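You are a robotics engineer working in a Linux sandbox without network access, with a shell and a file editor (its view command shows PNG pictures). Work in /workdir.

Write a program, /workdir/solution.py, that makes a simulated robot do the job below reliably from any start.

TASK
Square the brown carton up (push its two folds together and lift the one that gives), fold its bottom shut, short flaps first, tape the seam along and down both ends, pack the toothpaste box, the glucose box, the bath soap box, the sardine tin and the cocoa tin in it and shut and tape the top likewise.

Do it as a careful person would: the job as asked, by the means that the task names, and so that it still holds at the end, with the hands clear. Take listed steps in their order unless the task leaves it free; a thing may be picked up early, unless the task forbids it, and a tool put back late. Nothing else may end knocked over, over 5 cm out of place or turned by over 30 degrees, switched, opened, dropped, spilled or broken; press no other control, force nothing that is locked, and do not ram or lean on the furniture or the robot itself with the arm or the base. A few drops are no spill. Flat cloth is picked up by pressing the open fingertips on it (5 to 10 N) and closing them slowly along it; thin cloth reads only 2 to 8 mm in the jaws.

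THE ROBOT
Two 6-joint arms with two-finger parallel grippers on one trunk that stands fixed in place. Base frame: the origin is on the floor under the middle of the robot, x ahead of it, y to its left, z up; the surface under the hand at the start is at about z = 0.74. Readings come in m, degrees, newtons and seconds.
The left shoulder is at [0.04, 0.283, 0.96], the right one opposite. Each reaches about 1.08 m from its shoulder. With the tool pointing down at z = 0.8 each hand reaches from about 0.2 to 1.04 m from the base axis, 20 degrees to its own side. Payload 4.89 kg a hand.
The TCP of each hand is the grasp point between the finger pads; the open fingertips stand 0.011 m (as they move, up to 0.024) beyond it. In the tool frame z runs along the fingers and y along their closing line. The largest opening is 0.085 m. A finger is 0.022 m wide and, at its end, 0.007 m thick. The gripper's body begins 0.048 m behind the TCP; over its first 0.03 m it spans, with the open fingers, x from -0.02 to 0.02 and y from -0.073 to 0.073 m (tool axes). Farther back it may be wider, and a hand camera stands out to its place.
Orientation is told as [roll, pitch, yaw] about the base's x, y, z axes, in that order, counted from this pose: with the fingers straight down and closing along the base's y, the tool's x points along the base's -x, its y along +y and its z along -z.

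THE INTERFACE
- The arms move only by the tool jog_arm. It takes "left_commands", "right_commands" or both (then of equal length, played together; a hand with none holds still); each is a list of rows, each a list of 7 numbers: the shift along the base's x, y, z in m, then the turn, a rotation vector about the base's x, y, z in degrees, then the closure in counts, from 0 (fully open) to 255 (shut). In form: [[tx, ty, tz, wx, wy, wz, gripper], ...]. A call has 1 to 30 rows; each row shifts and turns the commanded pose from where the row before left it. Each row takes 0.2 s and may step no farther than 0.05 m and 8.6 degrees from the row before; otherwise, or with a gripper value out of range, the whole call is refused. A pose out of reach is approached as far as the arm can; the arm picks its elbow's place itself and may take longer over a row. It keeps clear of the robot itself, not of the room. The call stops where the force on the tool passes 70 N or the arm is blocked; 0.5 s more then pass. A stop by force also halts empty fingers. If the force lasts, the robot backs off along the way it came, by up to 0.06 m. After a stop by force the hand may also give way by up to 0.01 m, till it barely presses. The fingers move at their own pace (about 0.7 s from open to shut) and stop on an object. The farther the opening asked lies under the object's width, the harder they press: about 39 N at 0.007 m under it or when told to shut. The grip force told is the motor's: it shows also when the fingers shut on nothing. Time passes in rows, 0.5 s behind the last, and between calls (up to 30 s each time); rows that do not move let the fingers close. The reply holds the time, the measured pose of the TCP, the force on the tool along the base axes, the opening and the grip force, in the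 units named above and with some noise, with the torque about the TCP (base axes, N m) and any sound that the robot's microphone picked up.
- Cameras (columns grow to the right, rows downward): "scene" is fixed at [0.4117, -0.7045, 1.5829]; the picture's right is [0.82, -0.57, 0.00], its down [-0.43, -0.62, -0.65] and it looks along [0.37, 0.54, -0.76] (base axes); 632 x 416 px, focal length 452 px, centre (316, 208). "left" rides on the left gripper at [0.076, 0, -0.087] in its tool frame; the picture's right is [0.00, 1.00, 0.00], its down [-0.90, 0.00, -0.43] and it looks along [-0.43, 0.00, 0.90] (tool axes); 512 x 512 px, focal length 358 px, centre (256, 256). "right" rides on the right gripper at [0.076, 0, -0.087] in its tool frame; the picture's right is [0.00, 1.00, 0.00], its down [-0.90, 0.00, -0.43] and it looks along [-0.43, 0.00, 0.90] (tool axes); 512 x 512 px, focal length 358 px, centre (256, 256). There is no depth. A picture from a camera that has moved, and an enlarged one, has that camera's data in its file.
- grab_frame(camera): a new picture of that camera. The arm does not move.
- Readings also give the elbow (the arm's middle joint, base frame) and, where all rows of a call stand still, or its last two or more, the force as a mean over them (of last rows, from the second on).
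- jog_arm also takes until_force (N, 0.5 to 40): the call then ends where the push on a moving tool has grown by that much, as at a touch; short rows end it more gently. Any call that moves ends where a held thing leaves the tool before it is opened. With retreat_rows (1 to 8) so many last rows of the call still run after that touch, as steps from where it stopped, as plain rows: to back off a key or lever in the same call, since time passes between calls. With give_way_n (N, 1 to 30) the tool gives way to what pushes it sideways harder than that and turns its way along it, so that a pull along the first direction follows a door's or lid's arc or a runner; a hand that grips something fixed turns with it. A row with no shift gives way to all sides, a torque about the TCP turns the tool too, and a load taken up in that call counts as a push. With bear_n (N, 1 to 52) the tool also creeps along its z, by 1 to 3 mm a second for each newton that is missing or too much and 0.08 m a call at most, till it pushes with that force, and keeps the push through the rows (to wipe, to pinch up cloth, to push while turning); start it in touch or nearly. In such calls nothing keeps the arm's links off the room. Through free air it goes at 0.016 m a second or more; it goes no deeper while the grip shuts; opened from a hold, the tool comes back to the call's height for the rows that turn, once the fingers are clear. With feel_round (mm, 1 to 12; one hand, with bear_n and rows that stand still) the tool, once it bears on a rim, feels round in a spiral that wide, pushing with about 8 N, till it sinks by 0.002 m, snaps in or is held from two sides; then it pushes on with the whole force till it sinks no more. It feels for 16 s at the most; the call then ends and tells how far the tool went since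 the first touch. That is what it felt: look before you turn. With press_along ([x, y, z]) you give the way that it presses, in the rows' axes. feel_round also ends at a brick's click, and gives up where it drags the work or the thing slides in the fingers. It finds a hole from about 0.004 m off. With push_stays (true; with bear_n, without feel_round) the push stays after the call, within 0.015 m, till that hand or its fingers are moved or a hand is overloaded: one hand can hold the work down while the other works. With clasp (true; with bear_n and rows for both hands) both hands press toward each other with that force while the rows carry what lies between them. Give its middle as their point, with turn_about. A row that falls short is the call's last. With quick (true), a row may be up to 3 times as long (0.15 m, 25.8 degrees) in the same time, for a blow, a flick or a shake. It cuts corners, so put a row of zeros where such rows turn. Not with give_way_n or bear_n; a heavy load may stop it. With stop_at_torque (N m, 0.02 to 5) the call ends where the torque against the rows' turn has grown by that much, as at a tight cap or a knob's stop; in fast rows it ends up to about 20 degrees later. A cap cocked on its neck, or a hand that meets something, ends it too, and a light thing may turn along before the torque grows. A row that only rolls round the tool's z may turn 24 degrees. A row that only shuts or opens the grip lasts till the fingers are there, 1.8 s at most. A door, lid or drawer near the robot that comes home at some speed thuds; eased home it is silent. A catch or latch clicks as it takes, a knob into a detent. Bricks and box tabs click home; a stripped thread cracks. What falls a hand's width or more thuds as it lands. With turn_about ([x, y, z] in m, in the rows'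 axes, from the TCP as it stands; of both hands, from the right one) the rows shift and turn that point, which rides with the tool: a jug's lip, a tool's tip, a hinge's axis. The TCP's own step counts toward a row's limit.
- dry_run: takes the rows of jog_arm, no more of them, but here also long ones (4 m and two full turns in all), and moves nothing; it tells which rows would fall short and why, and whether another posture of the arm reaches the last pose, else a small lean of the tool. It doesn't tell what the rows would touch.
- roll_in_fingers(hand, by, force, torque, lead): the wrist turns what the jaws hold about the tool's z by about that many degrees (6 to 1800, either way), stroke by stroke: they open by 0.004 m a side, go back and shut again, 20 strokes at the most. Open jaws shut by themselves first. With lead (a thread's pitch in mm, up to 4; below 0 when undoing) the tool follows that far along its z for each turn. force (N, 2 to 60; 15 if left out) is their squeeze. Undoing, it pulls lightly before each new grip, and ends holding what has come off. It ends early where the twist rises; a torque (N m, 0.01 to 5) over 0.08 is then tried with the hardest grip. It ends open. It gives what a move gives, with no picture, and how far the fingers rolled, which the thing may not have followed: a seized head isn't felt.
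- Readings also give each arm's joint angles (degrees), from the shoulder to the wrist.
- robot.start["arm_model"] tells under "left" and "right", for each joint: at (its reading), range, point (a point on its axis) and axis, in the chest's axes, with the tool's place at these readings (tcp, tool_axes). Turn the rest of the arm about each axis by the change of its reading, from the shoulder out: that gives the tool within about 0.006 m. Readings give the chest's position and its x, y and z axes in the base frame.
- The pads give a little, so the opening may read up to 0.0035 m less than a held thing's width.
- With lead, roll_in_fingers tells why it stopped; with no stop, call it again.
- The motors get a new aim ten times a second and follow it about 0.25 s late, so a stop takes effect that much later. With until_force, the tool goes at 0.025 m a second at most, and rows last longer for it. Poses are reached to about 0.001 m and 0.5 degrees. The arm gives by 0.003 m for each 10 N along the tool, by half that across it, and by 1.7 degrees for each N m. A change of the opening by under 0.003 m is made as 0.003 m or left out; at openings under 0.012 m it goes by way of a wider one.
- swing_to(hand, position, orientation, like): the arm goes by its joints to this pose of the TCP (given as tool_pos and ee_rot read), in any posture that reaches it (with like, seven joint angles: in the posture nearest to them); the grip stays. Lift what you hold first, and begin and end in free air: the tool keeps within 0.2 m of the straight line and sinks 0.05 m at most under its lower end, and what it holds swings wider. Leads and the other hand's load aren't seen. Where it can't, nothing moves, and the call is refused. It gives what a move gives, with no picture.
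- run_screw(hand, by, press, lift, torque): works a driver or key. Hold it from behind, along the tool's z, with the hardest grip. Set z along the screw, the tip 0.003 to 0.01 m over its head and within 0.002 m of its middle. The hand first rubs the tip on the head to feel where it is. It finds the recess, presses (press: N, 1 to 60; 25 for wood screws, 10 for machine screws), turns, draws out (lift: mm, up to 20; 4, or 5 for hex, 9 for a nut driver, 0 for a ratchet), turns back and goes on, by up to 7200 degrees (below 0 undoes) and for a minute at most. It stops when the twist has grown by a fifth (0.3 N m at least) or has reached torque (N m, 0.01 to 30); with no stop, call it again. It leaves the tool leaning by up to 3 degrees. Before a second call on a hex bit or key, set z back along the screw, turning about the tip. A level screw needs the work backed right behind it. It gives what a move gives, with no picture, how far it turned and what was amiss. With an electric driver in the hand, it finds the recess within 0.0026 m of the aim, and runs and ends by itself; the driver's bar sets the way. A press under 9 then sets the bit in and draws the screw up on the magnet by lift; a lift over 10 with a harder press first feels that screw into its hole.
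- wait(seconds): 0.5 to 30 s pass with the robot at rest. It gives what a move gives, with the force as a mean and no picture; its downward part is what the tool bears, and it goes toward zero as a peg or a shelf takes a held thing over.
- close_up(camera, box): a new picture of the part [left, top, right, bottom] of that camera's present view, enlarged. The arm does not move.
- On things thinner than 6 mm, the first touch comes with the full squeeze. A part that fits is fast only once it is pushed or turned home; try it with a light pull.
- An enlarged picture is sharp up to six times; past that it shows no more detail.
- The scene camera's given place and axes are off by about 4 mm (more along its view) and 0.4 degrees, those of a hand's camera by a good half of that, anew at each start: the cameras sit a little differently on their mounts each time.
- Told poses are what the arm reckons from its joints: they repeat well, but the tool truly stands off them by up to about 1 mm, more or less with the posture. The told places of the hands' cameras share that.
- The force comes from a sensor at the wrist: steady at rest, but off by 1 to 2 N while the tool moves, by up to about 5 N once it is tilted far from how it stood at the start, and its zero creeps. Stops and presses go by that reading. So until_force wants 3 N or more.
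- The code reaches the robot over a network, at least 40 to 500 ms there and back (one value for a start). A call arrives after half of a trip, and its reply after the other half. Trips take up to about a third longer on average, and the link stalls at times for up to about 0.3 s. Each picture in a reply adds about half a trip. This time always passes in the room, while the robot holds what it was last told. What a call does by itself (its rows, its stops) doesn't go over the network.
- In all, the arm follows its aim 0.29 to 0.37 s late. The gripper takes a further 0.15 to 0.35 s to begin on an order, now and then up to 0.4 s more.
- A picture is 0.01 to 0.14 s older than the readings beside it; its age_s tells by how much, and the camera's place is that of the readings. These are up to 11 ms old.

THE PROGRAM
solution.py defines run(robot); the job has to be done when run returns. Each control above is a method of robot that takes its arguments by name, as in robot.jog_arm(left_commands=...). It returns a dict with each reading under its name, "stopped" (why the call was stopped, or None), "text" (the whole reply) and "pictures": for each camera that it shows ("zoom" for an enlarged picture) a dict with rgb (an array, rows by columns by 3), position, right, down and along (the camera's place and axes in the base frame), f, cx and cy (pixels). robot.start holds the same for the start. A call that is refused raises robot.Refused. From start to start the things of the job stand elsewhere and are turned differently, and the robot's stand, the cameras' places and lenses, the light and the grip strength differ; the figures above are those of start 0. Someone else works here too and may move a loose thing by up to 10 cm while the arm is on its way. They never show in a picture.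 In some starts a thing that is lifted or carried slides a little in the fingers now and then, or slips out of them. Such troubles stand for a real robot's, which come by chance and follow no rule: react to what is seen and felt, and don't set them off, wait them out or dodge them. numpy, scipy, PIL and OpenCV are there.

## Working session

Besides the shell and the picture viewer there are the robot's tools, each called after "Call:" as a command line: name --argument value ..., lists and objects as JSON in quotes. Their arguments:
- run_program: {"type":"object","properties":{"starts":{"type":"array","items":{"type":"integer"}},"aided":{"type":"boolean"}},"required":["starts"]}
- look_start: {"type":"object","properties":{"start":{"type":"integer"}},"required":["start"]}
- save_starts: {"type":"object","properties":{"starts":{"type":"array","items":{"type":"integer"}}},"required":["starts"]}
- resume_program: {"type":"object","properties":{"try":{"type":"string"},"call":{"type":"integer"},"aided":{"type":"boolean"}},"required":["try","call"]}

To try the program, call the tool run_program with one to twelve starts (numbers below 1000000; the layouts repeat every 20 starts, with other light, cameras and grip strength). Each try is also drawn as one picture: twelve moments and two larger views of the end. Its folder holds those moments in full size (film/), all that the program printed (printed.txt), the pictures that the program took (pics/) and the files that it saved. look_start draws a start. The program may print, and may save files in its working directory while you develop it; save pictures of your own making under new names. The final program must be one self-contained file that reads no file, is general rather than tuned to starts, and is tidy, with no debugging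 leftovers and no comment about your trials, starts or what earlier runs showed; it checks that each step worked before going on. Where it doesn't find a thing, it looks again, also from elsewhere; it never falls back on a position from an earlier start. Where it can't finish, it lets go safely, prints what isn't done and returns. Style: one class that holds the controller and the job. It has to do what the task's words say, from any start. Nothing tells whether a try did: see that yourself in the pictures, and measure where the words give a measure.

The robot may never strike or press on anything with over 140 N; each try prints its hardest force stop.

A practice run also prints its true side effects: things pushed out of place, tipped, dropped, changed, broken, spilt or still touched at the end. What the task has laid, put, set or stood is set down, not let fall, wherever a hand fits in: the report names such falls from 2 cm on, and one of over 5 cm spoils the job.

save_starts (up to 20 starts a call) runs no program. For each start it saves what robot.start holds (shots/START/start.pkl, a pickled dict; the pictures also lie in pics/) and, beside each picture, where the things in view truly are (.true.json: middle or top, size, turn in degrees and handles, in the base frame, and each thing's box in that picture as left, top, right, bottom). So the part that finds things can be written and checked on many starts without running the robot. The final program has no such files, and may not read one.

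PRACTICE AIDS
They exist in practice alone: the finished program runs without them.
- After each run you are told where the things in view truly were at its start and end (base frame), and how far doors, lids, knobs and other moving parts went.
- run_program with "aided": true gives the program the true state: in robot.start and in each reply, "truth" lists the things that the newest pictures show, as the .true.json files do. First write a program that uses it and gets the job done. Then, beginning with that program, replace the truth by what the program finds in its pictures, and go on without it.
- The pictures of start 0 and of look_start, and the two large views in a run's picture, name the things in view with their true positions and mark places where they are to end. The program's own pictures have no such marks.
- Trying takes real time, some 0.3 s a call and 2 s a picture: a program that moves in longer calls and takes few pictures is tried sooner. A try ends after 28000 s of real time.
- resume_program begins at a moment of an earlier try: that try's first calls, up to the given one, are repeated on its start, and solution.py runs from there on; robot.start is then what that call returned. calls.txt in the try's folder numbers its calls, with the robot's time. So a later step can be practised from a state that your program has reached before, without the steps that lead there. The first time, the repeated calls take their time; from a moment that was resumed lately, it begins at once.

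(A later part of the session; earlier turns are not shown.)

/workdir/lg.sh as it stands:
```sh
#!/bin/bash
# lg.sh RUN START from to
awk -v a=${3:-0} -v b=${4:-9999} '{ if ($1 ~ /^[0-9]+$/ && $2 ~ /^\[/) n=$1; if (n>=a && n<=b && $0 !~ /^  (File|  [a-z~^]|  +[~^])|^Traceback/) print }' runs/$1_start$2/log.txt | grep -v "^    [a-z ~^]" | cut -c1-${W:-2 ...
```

```bash
cd /workdir && W=190 ./lg.sh 040 87 190 260
```

```text
190 [362] take_good:1163 L(570,59,805) F(-0.2,0.0,1.0) w72  bbf=90 C(657,-181,792)y20t90 fbf=90 lbf=90
191 [365] take_good:1164 L(570,60,766) F(-0.2,0.3,0.3) w72  bbf=90 C(657,-181,792)y20t90 fbf=90 lbf=90
192 [367] take_good:1166 L(570,60,766) F(-0.2,0.4,1.3) w50  bbf=90 C(657,-181,792)y20t90 fbf=90 lbf=90
193 [368] take_good:1172 L(570,60,828) F(-0.1,0.3,-1.6) w50  bbf=90 C(657,-181,792)y20t90 fbf=90 lbf=90
194 [370] put_in:1230 L(570,80,988) F(0.0,-0.1,-1.7) w50  C(657,-181,792)y20t90 lbf=90 rbf=90
195 [372] watch_carton:611 R(679,-491,1040) F(0.1,-1.8,0.7) w85  C(657,-181,792)y20t90 lbf=90 rbf=90
   carton top open [ 0.5781 -0.2096 19.4693] q0.94 (3,0,-1)
197 [374] put_in:1237 L(581,-160,988) F(-0.6,0.2,-1.2) w50  C(657,-181,792)y20t90 fbf=90 lbf=90
198 [384] lower_good:1178 L(582,-159,774) F(-0.3,-0.3,-0.7) w50 STOP row 5 (left hand): the force on the tool changed by as much as w  bbf=90 C(657,-181,792)y20t90 fbf=90 lbf=90 rbf=90
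199 [386] lower_good:1185 L(583,-159,774) F(-0.3,0.2,0.9) w58  bbf=90 C(657,-181,792)y20t90 fbf=90 lbf=90 rbf=90
200 [388] put_in:1241 L(581,-160,988) F(0.3,0.3,-0.1) w58  C(657,-181,792)y20t90 fbf=90 lbf=90
201 [392] approach_good:1152 L(718,-42,905) F(-0.8,1.1,-1.2) w85  bbf=90 C(657,-181,792)y20t90 fbf=90 lbf=90
   thing bath soap box [   0.79     -0.0914 -105.3602]  q1.00 (1,1,-0) on
203 [394] move_good:1213 L(784,-90,802) F(-0.5,0.6,-0.7) w0  bbf=90 C(657,-181,792)y20t90 fbf=90 lbf=90 rbf=90
204 [395] press:501 L(784,-90,802) F(-0.4,0.2,-0.6) w0  bbf=90 C(657,-181,792)y20t90 fbf=90 lbf=90 rbf=90
205 [396] press:501 L(784,-90,801) F(-1.0,0.8,-0.8) w0  bbf=90 C(657,-181,792)y20t90 fbf=90 lbf=90 rbf=90
206 [397] press:501 L(784,-90,799) F(-0.3,0.6,0.1) w0  bbf=90 C(657,-181,792)y20t90 fbf=90 lbf=90 rbf=90
207 [398] press:501 L(784,-90,799) F(-0.1,0.6,1.8) w0  bbf=90 C(657,-181,792)y20t90 fbf=90 lbf=90 rbf=90
208 [400] press:501 L(784,-90,799) F(-0.4,0.6,3.8) w0  bbf=90 C(657,-181,792)y20t90 fbf=90 lbf=90 rbf=90
209 [402] move_good:1215 L(743,-39,799) F(1.3,-1.9,3.4) w0  bbf=90 C(657,-181,792)y20t90 fbf=90 lbf=90 rbf=90
210 [403] move_good:1217 L(710,-15,903) F(-0.3,0.7,-1.5) w0  bbf=90 C(657,-181,792)y20t90 fbf=90 lbf=90
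211 [409] approach_good:1152 L(750,-40,887) F(0.0,-0.2,0.8) w83  bbf=90 C(657,-181,792)y20t90 fbf=90 lbf=90 rbf=90
   thing bath soap box [   0.7485   -0.0424 -105.1337]  q1.00 (0,-0,-0) on
213 [411] take_good:1163 L(748,-42,799) F(-0.3,0.2,1.1) w75  bbf=90 C(657,-181,792)y20t90 fbf=90 lbf=90 rbf=90
214 [413] take_good:1164 L(748,-42,765) F(-0.3,0.0,0.9) w75  bbf=90 C(657,-181,792)y20t90 fbf=90 lbf=90 rbf=90
215 [415] take_good:1166 L(748,-42,765) F(-0.2,0.0,1.2) w0  bbf=90 C(657,-181,792)y20t90 fbf=90 lbf=90 rbf=90
   MISHAP RuntimeError('the bath soap box is not properly in the fingers')
216 [416] let_go:1318 L(748,-42,765) F(-0.4,0.0,0.8) w0  bbf=90 C(657,-181,792)y20t90 fbf=90 lbf=90 rbf=90
217 [418] let_go:1331 L(748,-42,765) F(-0.4,-0.2,0.8) w11  bbf=90 C(657,-181,792)y20t90 fbf=90 lbf=90 rbf=90
218 [420] let_go:1332 L(748,-42,1005) F(-0.1,-0.1,0.5) w11  C(657,-181,792)y20t90 fbf=90 lbf=90
219 [423] look_over:522 L(450,110,1241) F(0.1,0.2,1.0) w85  C(657,-181,792)y20t90 rbf=90
   thing bath soap box [  0.7283  -0.1188 -49.6171]  q0.82 (16,-1,55) on
221 [426] look_over:522 L(681,110,1199) F(-0.4,0.1,0.8) w85  C(657,-181,792)y20t90 rbf=90
   thing bath soap box [   0.7148   -0.1179 -103.9099]  q1.00 (3,0,1) on
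223 [431] approach_good:1152 L(646,-62,906) F(-1.7,0.7,-0.2) w85  bbf=90 C(657,-181,792)y20t90 fbf=90 ftf=-2 lbf=90
   thing bath soap box [   0.7141   -0.1167 -105.6146]  q0.99 (2,1,-1) on
225 [433] move_good:1213 L(685,-97,894) F(-0.2,0.6,-0.1) w64 STOP row 5 (left hand): the force on the tool passed its limit at 81   bbf=90 C(686,-182,792)y9t90 fbf=90 ftf=-9 lbf=90 ltf=6
   MISHAP RuntimeError('stopped in row 5 (left hand): the force on the tool passed its limit at 81 N (the readings are from after the stop); the commanded pose 
226 [435] let_go:1318 L(686,-97,896) F(-2.6,0.4,2.6) w26  bbf=90 C(720,-181,792)y21t90 fbf=90 lbf=90
227 [437] let_go:1331 L(686,-96,896) F(0.2,2.0,-0.1) w38  bbf=90 C(719,-180,792)y21t90 fbf=90 ftf=-2 lbf=90 ltf=2
228 [439] let_go:1332 L(671,-81,1033) F(-0.4,0.5,-1.7) w38  C(719,-180,792)y21t90 fbf=90 ftf=-4 lbf=90 ltf=5
229 [442] look_over:522 L(449,110,1241) F(0.1,0.0,0.3) w85  bbf=90 C(719,-180,792)y21t90 ftf=-4 rbf=90
   thing bath soap box [  0.7475  -0.101  -55.0038] P1 q0.64 (12,8,31) on
231 [445] look_over:522 L(680,109,1200) F(0.2,0.1,0.7) w85  C(719,-180,792)y21t90 ftf=-4 ltf=5 rbf=90
   thing bath soap box [  0.7391  -0.1078 -82.4692]  q1.00 (3,1,4) on
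233 [450] approach_good:1152 L(738,-108,886) F(-1.6,-1.2,1.4) w83  bbf=90 C(721,-179,792)y21t90 fbf=90 ftf=-9 lbf=90 ltf=5 rbf=90
   thing bath soap box [  0.7364  -0.1105 -85.3205]  q1.00 (0,-2,1) on
235 [453] take_good:1163 L(744,-107,875) F(0.6,0.3,6.0) w82 STOP row 2 (left hand): the force on the tool passed its limit at 110  bbf=90 C(720,-175,792)y12t90 fbf=90 ftf=-12 lbf=90 ltf=5 rb
   MISHAP RuntimeError('stopped in row 2 (left hand): the force on the tool passed its limit at 110 N (the readings are from after the stop); the commanded pose
236 [454] let_go:1318 L(743,-107,876) F(-0.3,0.7,5.0) w75  bbf=90 C(720,-175,792)y12t90 fbf=90 ftf=-12 lbf=90 ltf=5 rbf=90
237 [456] let_go:1331 L(743,-107,876) F(-0.3,0.0,0.5) w85  bbf=90 C(720,-175,792)y12t90 fbf=90 ftf=-9 lbf=90 ltf=5 rbf=90
238 [458] let_go:1332 L(744,-106,1026) F(-0.1,0.2,0.3) w85 ## left hand out of reach, approached as far as the arm can: row 7 (row 7: joint 3 at its end (1 is at the shoulder); short by 0.01
   MISHAP RuntimeError('a pose is out of reach')
239 [460] let_go:1318 L(743,-106,1027) F(0.1,0.1,0.5) w85 R(679,-492,1040) F(0.4,-1.5,0.4) w85  C(720,-175,792)y12t90 fbf=90 ftf=-8 lbf=90 ltf=5
240 [461] let_go:1331 L(743,-106,1027) F(0.1,0.0,0.3) w85 R(679,-492,1040) F(0.3,-1.4,0.4) w85  C(720,-175,792)y12t90 fbf=90 ftf=-8 lbf=90 ltf=5
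241 [462] let_go:1332 L(742,-104,1036) F(-0.2,0.3,0.9) w85 R(682,-498,1058) F(0.0,-1.1,0.1) w85 ## left hand out of reach, approached as far as the arm can: row 1 (row 1: joint 3 at its end 
242 [463] park:506 L(741,-104,1046) F(0.0,-0.1,0.7) w85 R(682,-498,1080) F(0.2,-0.8,-0.4) w85 ## left hand out of reach, approached as far as the arm can: row 1 (row 1: joint 3 at its end (1
```

View /workdir/runs/040_start87/film.png

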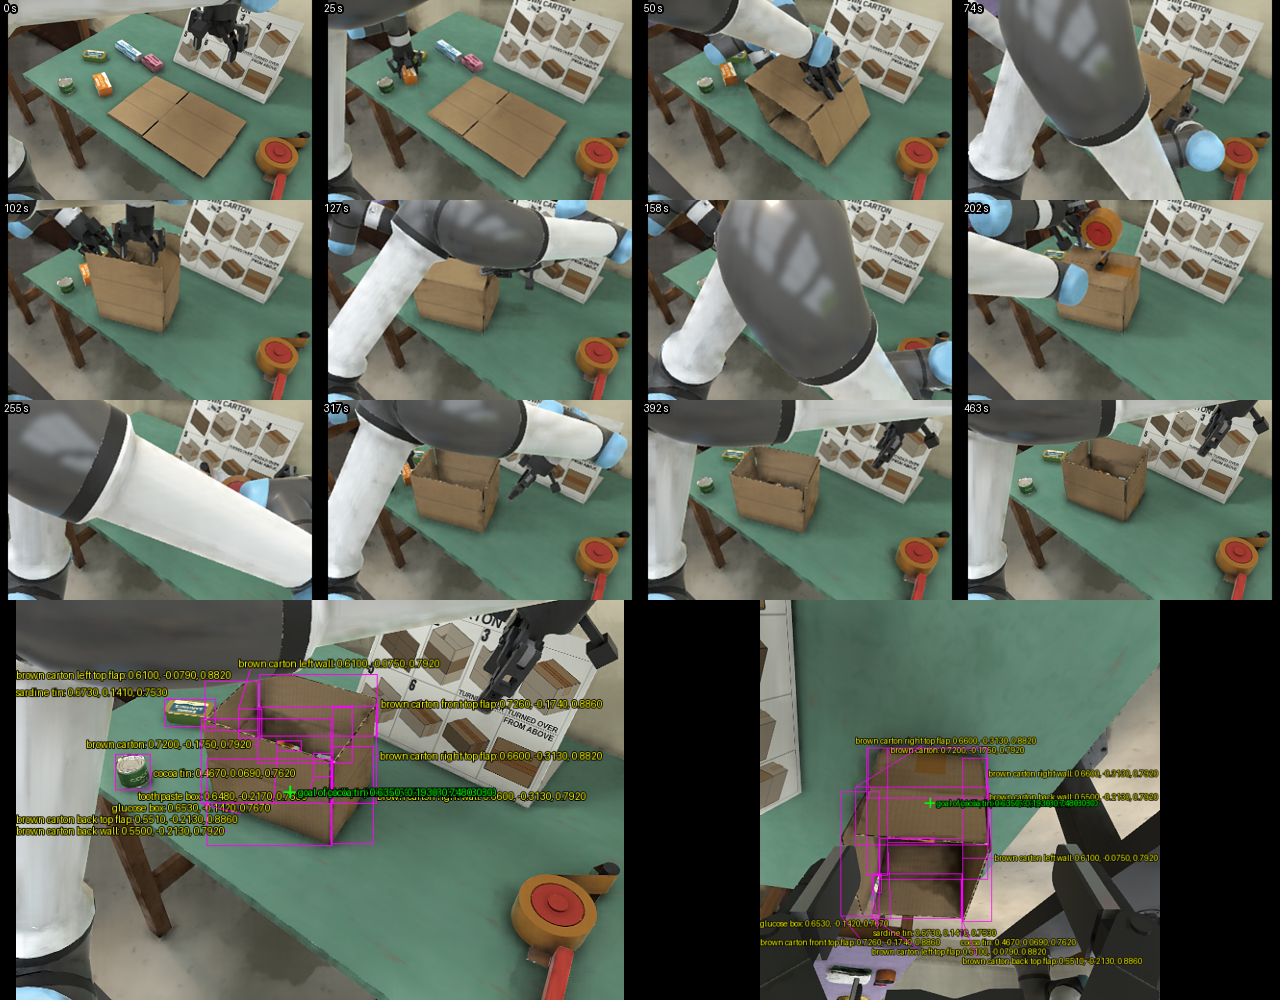

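```bash
cd /workdir && cat src/g_goods.py
```

```text
    # ---------------------------------------------------------------- goods

    def size(self, name):
        return size_of(name, self.posture[name])

    def is_round(self, name):
        return name == ROUND and not self.posture[name]

    def outline(self, name, place=None):
        return on_table(self.places[name] if place is None else place, footprint(name, self.posture[name]))[:, :2]

    def others(self, name):
        """Points of everything low on the table but that thing."""
        return np.vstack([self.fixed] + [self.outline(other) for other in self.places if other != name])

    def carton_zone(self, margin=0.0):
        half_u, half_v = (FLAT_U, FLAT_V) if self.stage == "flat" else (HALF_U, HALF_V)
        return self.carton, half_u + margin, half_v + margin

    def walls(self):
        return on_table(self.carton, rectangle(*self.carton_zone()[1:]))[:, :2]

    def grasp_pose(self, name, place, heading, lift=0.0, spare=0.0):
        """The left hand's pose on a good at that place, open by so much more than its width."""
        lean, ahead, height = (15, 0.0, 0.04) if name == ROUND else (0, HAND_U - GOODS[name][1], 0.026)
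        point = on_table((place[0], place[1], heading), [ahead, 0, height + lift])
        return point, turn(Z, heading) @ turn(Y, -lean) @ down(0), self.size(name)[1] + spare if spare else SHUT

    def hand_fits(self, name, place, heading, margin=0.008):
        """Whether the left hand reaches a good at that place with its body clear of all that is tall."""
        tall = self.fixed if self.stage == "flat" else np.vstack([self.fixed, self.walls()])
        point, rotation, _ = self.grasp_pose(name, place, heading)
        hand = (point[0], point[1], heading)
        return (reach("left", point - 0.242 * rotation[:, 2]) < 0.883 - margin and room(tall, hand, 0.054, 0.072) > margin
                and room(tall, hand, 0.08, 0.04, -0.07 if name == ROUND else -0.025) > margin)

    def choose_grasp(self, name, place, margin=0.008):
        """The heading and spare opening with which the left hand gets at a good, or None."""
        low = np.vstack([self.others(name), self.walls()])
        wanted = WORK_YAW - 90 * (name == ROUND)
        headings = np.arange(-150, 31, 15) if self.is_round(name) else wrap(place[2] + np.array([0, 180]))
        for spare in (0.022, 0.012):
            for heading in sorted(headings, key=lambda h: abs(h - wanted)):
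                hand = (*self.grasp_pose(name, place, heading)[0][:2], heading)
                if (-170 < heading < 120 and self.hand_fits(name, place, heading, margin)
                        and room(low, hand, 0.012, (self.size(name)[1] + spare) / 2 + 0.011) > margin):
                    return heading, spare
        return None

    def spots(self, name):
        """Places on the table within the left hand's reach for a good as it is turned, the nearest first."""
        place = self.places[name]
        grid = [np.array([x, y, place[2]]) for x in np.arange(self.near_edge + 0.06, 0.9, 0.02)
                for y in np.arange(-0.2, self.left_edge - 0.05, 0.02) if 0.33 < reach("left", (x, y)) < 0.84]
        return sorted(grid, key=lambda spot: apart(spot, place))

    def free_place(self, name, keep_out, straight):
        """The nearest place on the table where a good is out of the way and can be taken again, or None."""
        place, others = self.places[name], cKDTree(self.others(name))

        def clearances(spot):
            return np.array([others.query(self.outline(name, spot))[0].min(), room(spot[None], *self.carton_zone())])

        least = np.minimum(clearances(place) - 0.002, [0.004, 0.0 if self.stage == "flat" else 0.075])
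        for goal in self.spots(name):
            points = self.outline(name, goal)
            if (points[:, 0].min() > self.near_edge + 0.015 and points[:, 1].max() < self.left_edge - 0.015
                    and all(room(points, *zone) > 0.008 for zone in keep_out + [self.carton_zone(0.03)])
                    and others.query(np.vstack([points, goal[:2]]))[0].min() > (0.012 if straight else 0.03)
                    and self.choose_grasp(name, goal, 0.014)
                    and (not straight or all((clearances(spot) > least).all() for spot in np.linspace(place, goal, 12)))):
                return goal
        return None

    def lifting_place(self, name, heading):
        """Where a good is lifted to the carton's rim: over bare table, well inside its edges and in easy reach."""
        place, others = self.places[name], cKDTree(self.others(name))

        def cost(spot):
            inside = min(spot[0] - self.near_edge, self.left_edge - spot[1])
            clear = min(others.query(self.outline(name, spot))[0].min(), room(self.outline(name, spot), *self.carton_zone(0.06)))
            return (apart(spot, place) + 3 * max(0.0, 0.2 - inside) + 5 * max(0.0, 0.04 - clear)
                    + 10 * max(0.0, reach("left", spot) - 0.8))

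        return next((spot for spot in sorted([place] + self.spots(name), key=cost)
                     if all(self.hand_fits(name, between, heading) for between in np.linspace(place, spot, 8))), place)

    def approach_good(self, name):
        """Brings the left hand over a good and finds it from there; gives the grasp, or None if there is none."""
        for _ in range(4):
            place = self.places[name]
            grasp = self.choose_grasp(name, place)
            self.travel({"left": self.grasp_pose(name, place, grasp[0], 0.12, 0.03) if grasp else
                         backed(self.fingertip_pose(name, place, 0), 0.13, OPEN)}, height=0.9 if self.stage == "flat" else 1.02)
            self.find_thing(name, "left")
            if np.hypot(*(place - self.places[name])[:2]) < 0.02:
                again = self.choose_grasp(name, self.places[name])
                if not again or grasp and abs(again[0] - grasp[0]) < 40:
                    return again
        raise RuntimeError(f"the {name} does not stay where it is seen")

    def take_good(self, name, heading, spare):
        place = self.places[name]
        self.fly({"left": [self.grasp_pose(name, place, heading, self.size(name)[2], spare)]})
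        if self.move({"left": [self.grasp_pose(name, place, heading, 0, spare)]}, guard=5):
            raise RuntimeError(f"the fingers met something at the {name}")
        self.set_opening("left", SHUT)
        fitting = [posture for posture in (self.posture[name], 1 - self.posture[name])
                   if abs(self.width("left") - size_of(name, posture)[1]) < 0.0045]
        if not fitting:
            raise RuntimeError(f"the {name} is not properly in the fingers")
        self.posture[name], self.taken["left"] = fitting[0], (name, heading)
        self.move({"left": [self.grasp_pose(name, place, heading, CARRY_HEIGHT)]}, step=0.02)

    def lower_good(self, name, place, heading, lowest, highest):
        """Lowers the held good till it rests and lets go; False, still holding it, if it lands too high or nowhere."""
        height = np.inf
        for _ in range(4):
            touched = self.move({"left": [self.grasp_pose(name, place, heading, lowest - 0.008)]}, guard=4)
            before, height = height, self.measured("left")[0][2] - self.grasp_pose(name, place, heading)[0][2]
            if not touched or height < lowest + 0.008 or before - height < 0.003:
                break
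        if height > highest or not touched and height < lowest - 0.004:
            return False
        self.aim["left"] = (*self.measured("left"), SHUT)
        self.set_opening("left", self.size(name)[1] + 0.008)
        return True

    def put_back(self):
        """Sets the held good down where it was taken."""
        name, heading = self.taken["left"]
        over = self.grasp_pose(name, self.places[name], heading, CARRY_HEIGHT)
        self.travel({"left": over}, height=over[0][2] + (0 if self.stage == "flat" else OVER_RIM - CARRY_HEIGHT))
        self.lower_good(name, self.places[name], heading, 0.0, CARRY_HEIGHT)

    def fingertip_pose(self, name, place, gap):
        """The left hand leaning toward its shoulder, with its shut fingertips over a good."""
        away = place[:2] - ARM_BASE["left"]
        rotation = turn(Z, np.degrees(np.arctan2(away[1], away[0]))) @ turn(Y, -35) @ down(0)
        return touching(rotation, SHUT, on_table(place, [0, 0, self.size(name)[2]]), Z, gap=gap)

    def move_good(self, name, keep_out, grasp):
        """Puts a good somewhere free: in the fingers if they get at it, else drawn along under a fingertip."""
        place, goal = self.places[name], self.free_place(name, keep_out if grasp else [], straight=not grasp)
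        if goal is None:
            raise RuntimeError(f"there is no free place for the {name}")
        if grasp:
            self.take_good(name, *grasp)
            self.move({"left": [self.grasp_pose(name, goal, grasp[0], lift) for lift in (CARRY_HEIGHT, 0.035)]}, step=0.035)
            if not self.lower_good(name, goal, grasp[0], 0.0, 0.022):
                raise RuntimeError(f"the {name} does not come to rest on the table")
        else:
            behind = place - 0.008 * (goal - place) / np.hypot(*(goal - place)[:2])
            self.fly({"left": [self.fingertip_pose(name, behind, gap) for gap in (0.04, 0.004)]}, step=0.03)
            self.press({"left": -Z}, 4.0, 0.025)
            self.move({"left": [shifted(self.aim["left"], [*(goal - place)[:2], 0])]}, step=0.012)
        self.places[name] = goal
        self.fly({"left": [shifted(self.aim["left"], 0.05 * Z), shifted(backed(self.aim["left"], 0.07), 0.05 * Z)]})

    def put_in(self, name):
        """Takes a good from the table and sets it down in the first of its places where the flaps will shut over it."""
        for _ in range(3):
            grasp = self.approach_good(name)
            if grasp:
                break
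            self.move_good(name, [], None)
        else:
            raise RuntimeError(f"the hand does not get at the {name}")
        spot = self.lifting_place(name, grasp[0])
        self.take_good(name, *grasp)
        self.move({"left": [self.grasp_pose(name, spot, grasp[0], lift) for lift in (CARRY_HEIGHT, OVER_RIM)]}, step=0.035)
        before = self.carton
        self.watch_carton("top open", 0.3, 0.3)
        self.carton = before if apart(before, self.carton) < 0.008 else self.carton
        heading = self.carton[2] - 90 * (name == ROUND)
        for v in GOODS[name][2]:
            place = self.at(GOODS[name][1], v, 0)
            self.fly({"left": [self.grasp_pose(name, place, heading, OVER_RIM)]})
            done = self.lower_good(name, place, heading, FLOOR, CEILING - self.size(name)[2])
            if done:
                del self.places[name]
            self.fly({"left": [self.grasp_pose(name, place, heading, OVER_RIM, 0.008 * done)]}, step=0.03)
            if done:
                return
        raise RuntimeError(f"the {name} does not go into the carton")

    # ---------------------------------------------------------------- making room

    def choose_work_place(self):
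        """Where the carton is to stand: in reach of both hands, clear of the gun and with few goods in the way."""
        gun, nearest = self.outline(GUN), max(self.near_edge + 0.135, 0.56)

        def cost(place):
            lacks = (reach("left", place) - 0.82, 0.02 - room(gun, place, 0.16, 0.19), 0.02 - room(self.fixed, place, 0.14, 0.13))
            crowd = sum(room(self.outline(name), place, 0.16, 0.19) < 0 for name in GOODS)
            return 100 * sum(max(0.0, lack) for lack in lacks) + crowd + 20 * abs(place[0] - 0.575) + 2 * abs(place[1] + 0.25)

        return min((np.array([nearest + ahead, y, WORK_YAW]) for ahead in (0, 0.005, 0.01, 0.015)
                    for y in np.arange(-0.3, -0.05, 0.01)), key=cost)

    @staticmethod
    def squaring_zones(start, goal, margin):
        """Rectangles that the flat carton sweeps on its way to a place, and that the fingers need there."""
        swept = [(place, FLAT_U + 0.004, FLAT_V + 0.004) for place in np.linspace(start, goal, 4)[1:]]
        return swept + [(goal, FLAT_U + 0.004, FLAT_V + 0.014), (goal, 0.052 + margin, FLAT_V + 0.038 + margin)]

    def choose_squaring_place(self, in_the_way, margin):
        """Where to square the carton up; it stays where it lies if it can."""
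        start, gun = self.carton, self.outline(GUN)
        goods = [self.outline(name) for name in GOODS if name not in in_the_way]
        kept = np.vstack([gun, self.fixed])

        def cost(place):
            zones = self.squaring_zones(start, place, margin)
            corners = on_table(place, [[-0.06, -FLAT_V, 0], [-0.06, FLAT_V, 0]])
            lacks = (self.near_edge + 0.02 - corners[:, 0].min(), 0.5 - place[0],
                     reach("left", on_table(place, [0, FLAT_V - 0.03, 0])) - 0.85,
                     reach("right", on_table(place, [0, -FLAT_V, 0])) - 0.82,
                     0.04 - room(self.fixed, place, FLAT_U, HALF_V), 0.015 - room(kept, *zones[-1]),
                     *(-room(kept, *zone) for zone in zones))
            crowd = sum(any(room(points, *zone) < 0 for zone in zones) for points in goods)
            return 100 * sum(max(0.0, lack) for lack in lacks) + crowd + 0.5 * (apart(place, start) > 0) + 3 * apart(place, start)

        steps = np.arange(-8, 9) * 0.02
        return min((np.array([start[0] + dx, start[1] + dy, yaw]) for yaw in (start[2], start[2] / 2, 0.0)
                    for dx in steps for dy in steps), key=cost)

    def make_room(self, margin):
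        """Moves the goods that are in the carton's way, then the flat carton to where the hands have room."""
        self.work_place = self.choose_work_place()
        zones = [(self.work_place, 0.16, 0.19)]

        def in_the_way():
            return [name for name in GOODS if any(room(self.outline(name), *zone) < 0 for zone in zones)]

        def confirm_carton():
            expected = self.carton
            self.find_carton("flat")
            if apart(expected, self.carton) > 0.03:
                raise RuntimeError("the carton is not where it should be")

        goal = self.choose_squaring_place(in_the_way(), margin)
        zones += self.squaring_zones(self.carton, goal, margin)
        for _ in range(2 * len(GOODS)):
            if not in_the_way():
                break
            name = max(in_the_way(), key=lambda n: (bool(self.choose_grasp(n, self.places[n])), self.places[n][1]))
            self.move_good(name, zones, self.approach_good(name))
        if apart(self.carton, goal) > 0.004:
            confirm_carton()
            self.slide_flat(goal)
        confirm_carton()
```

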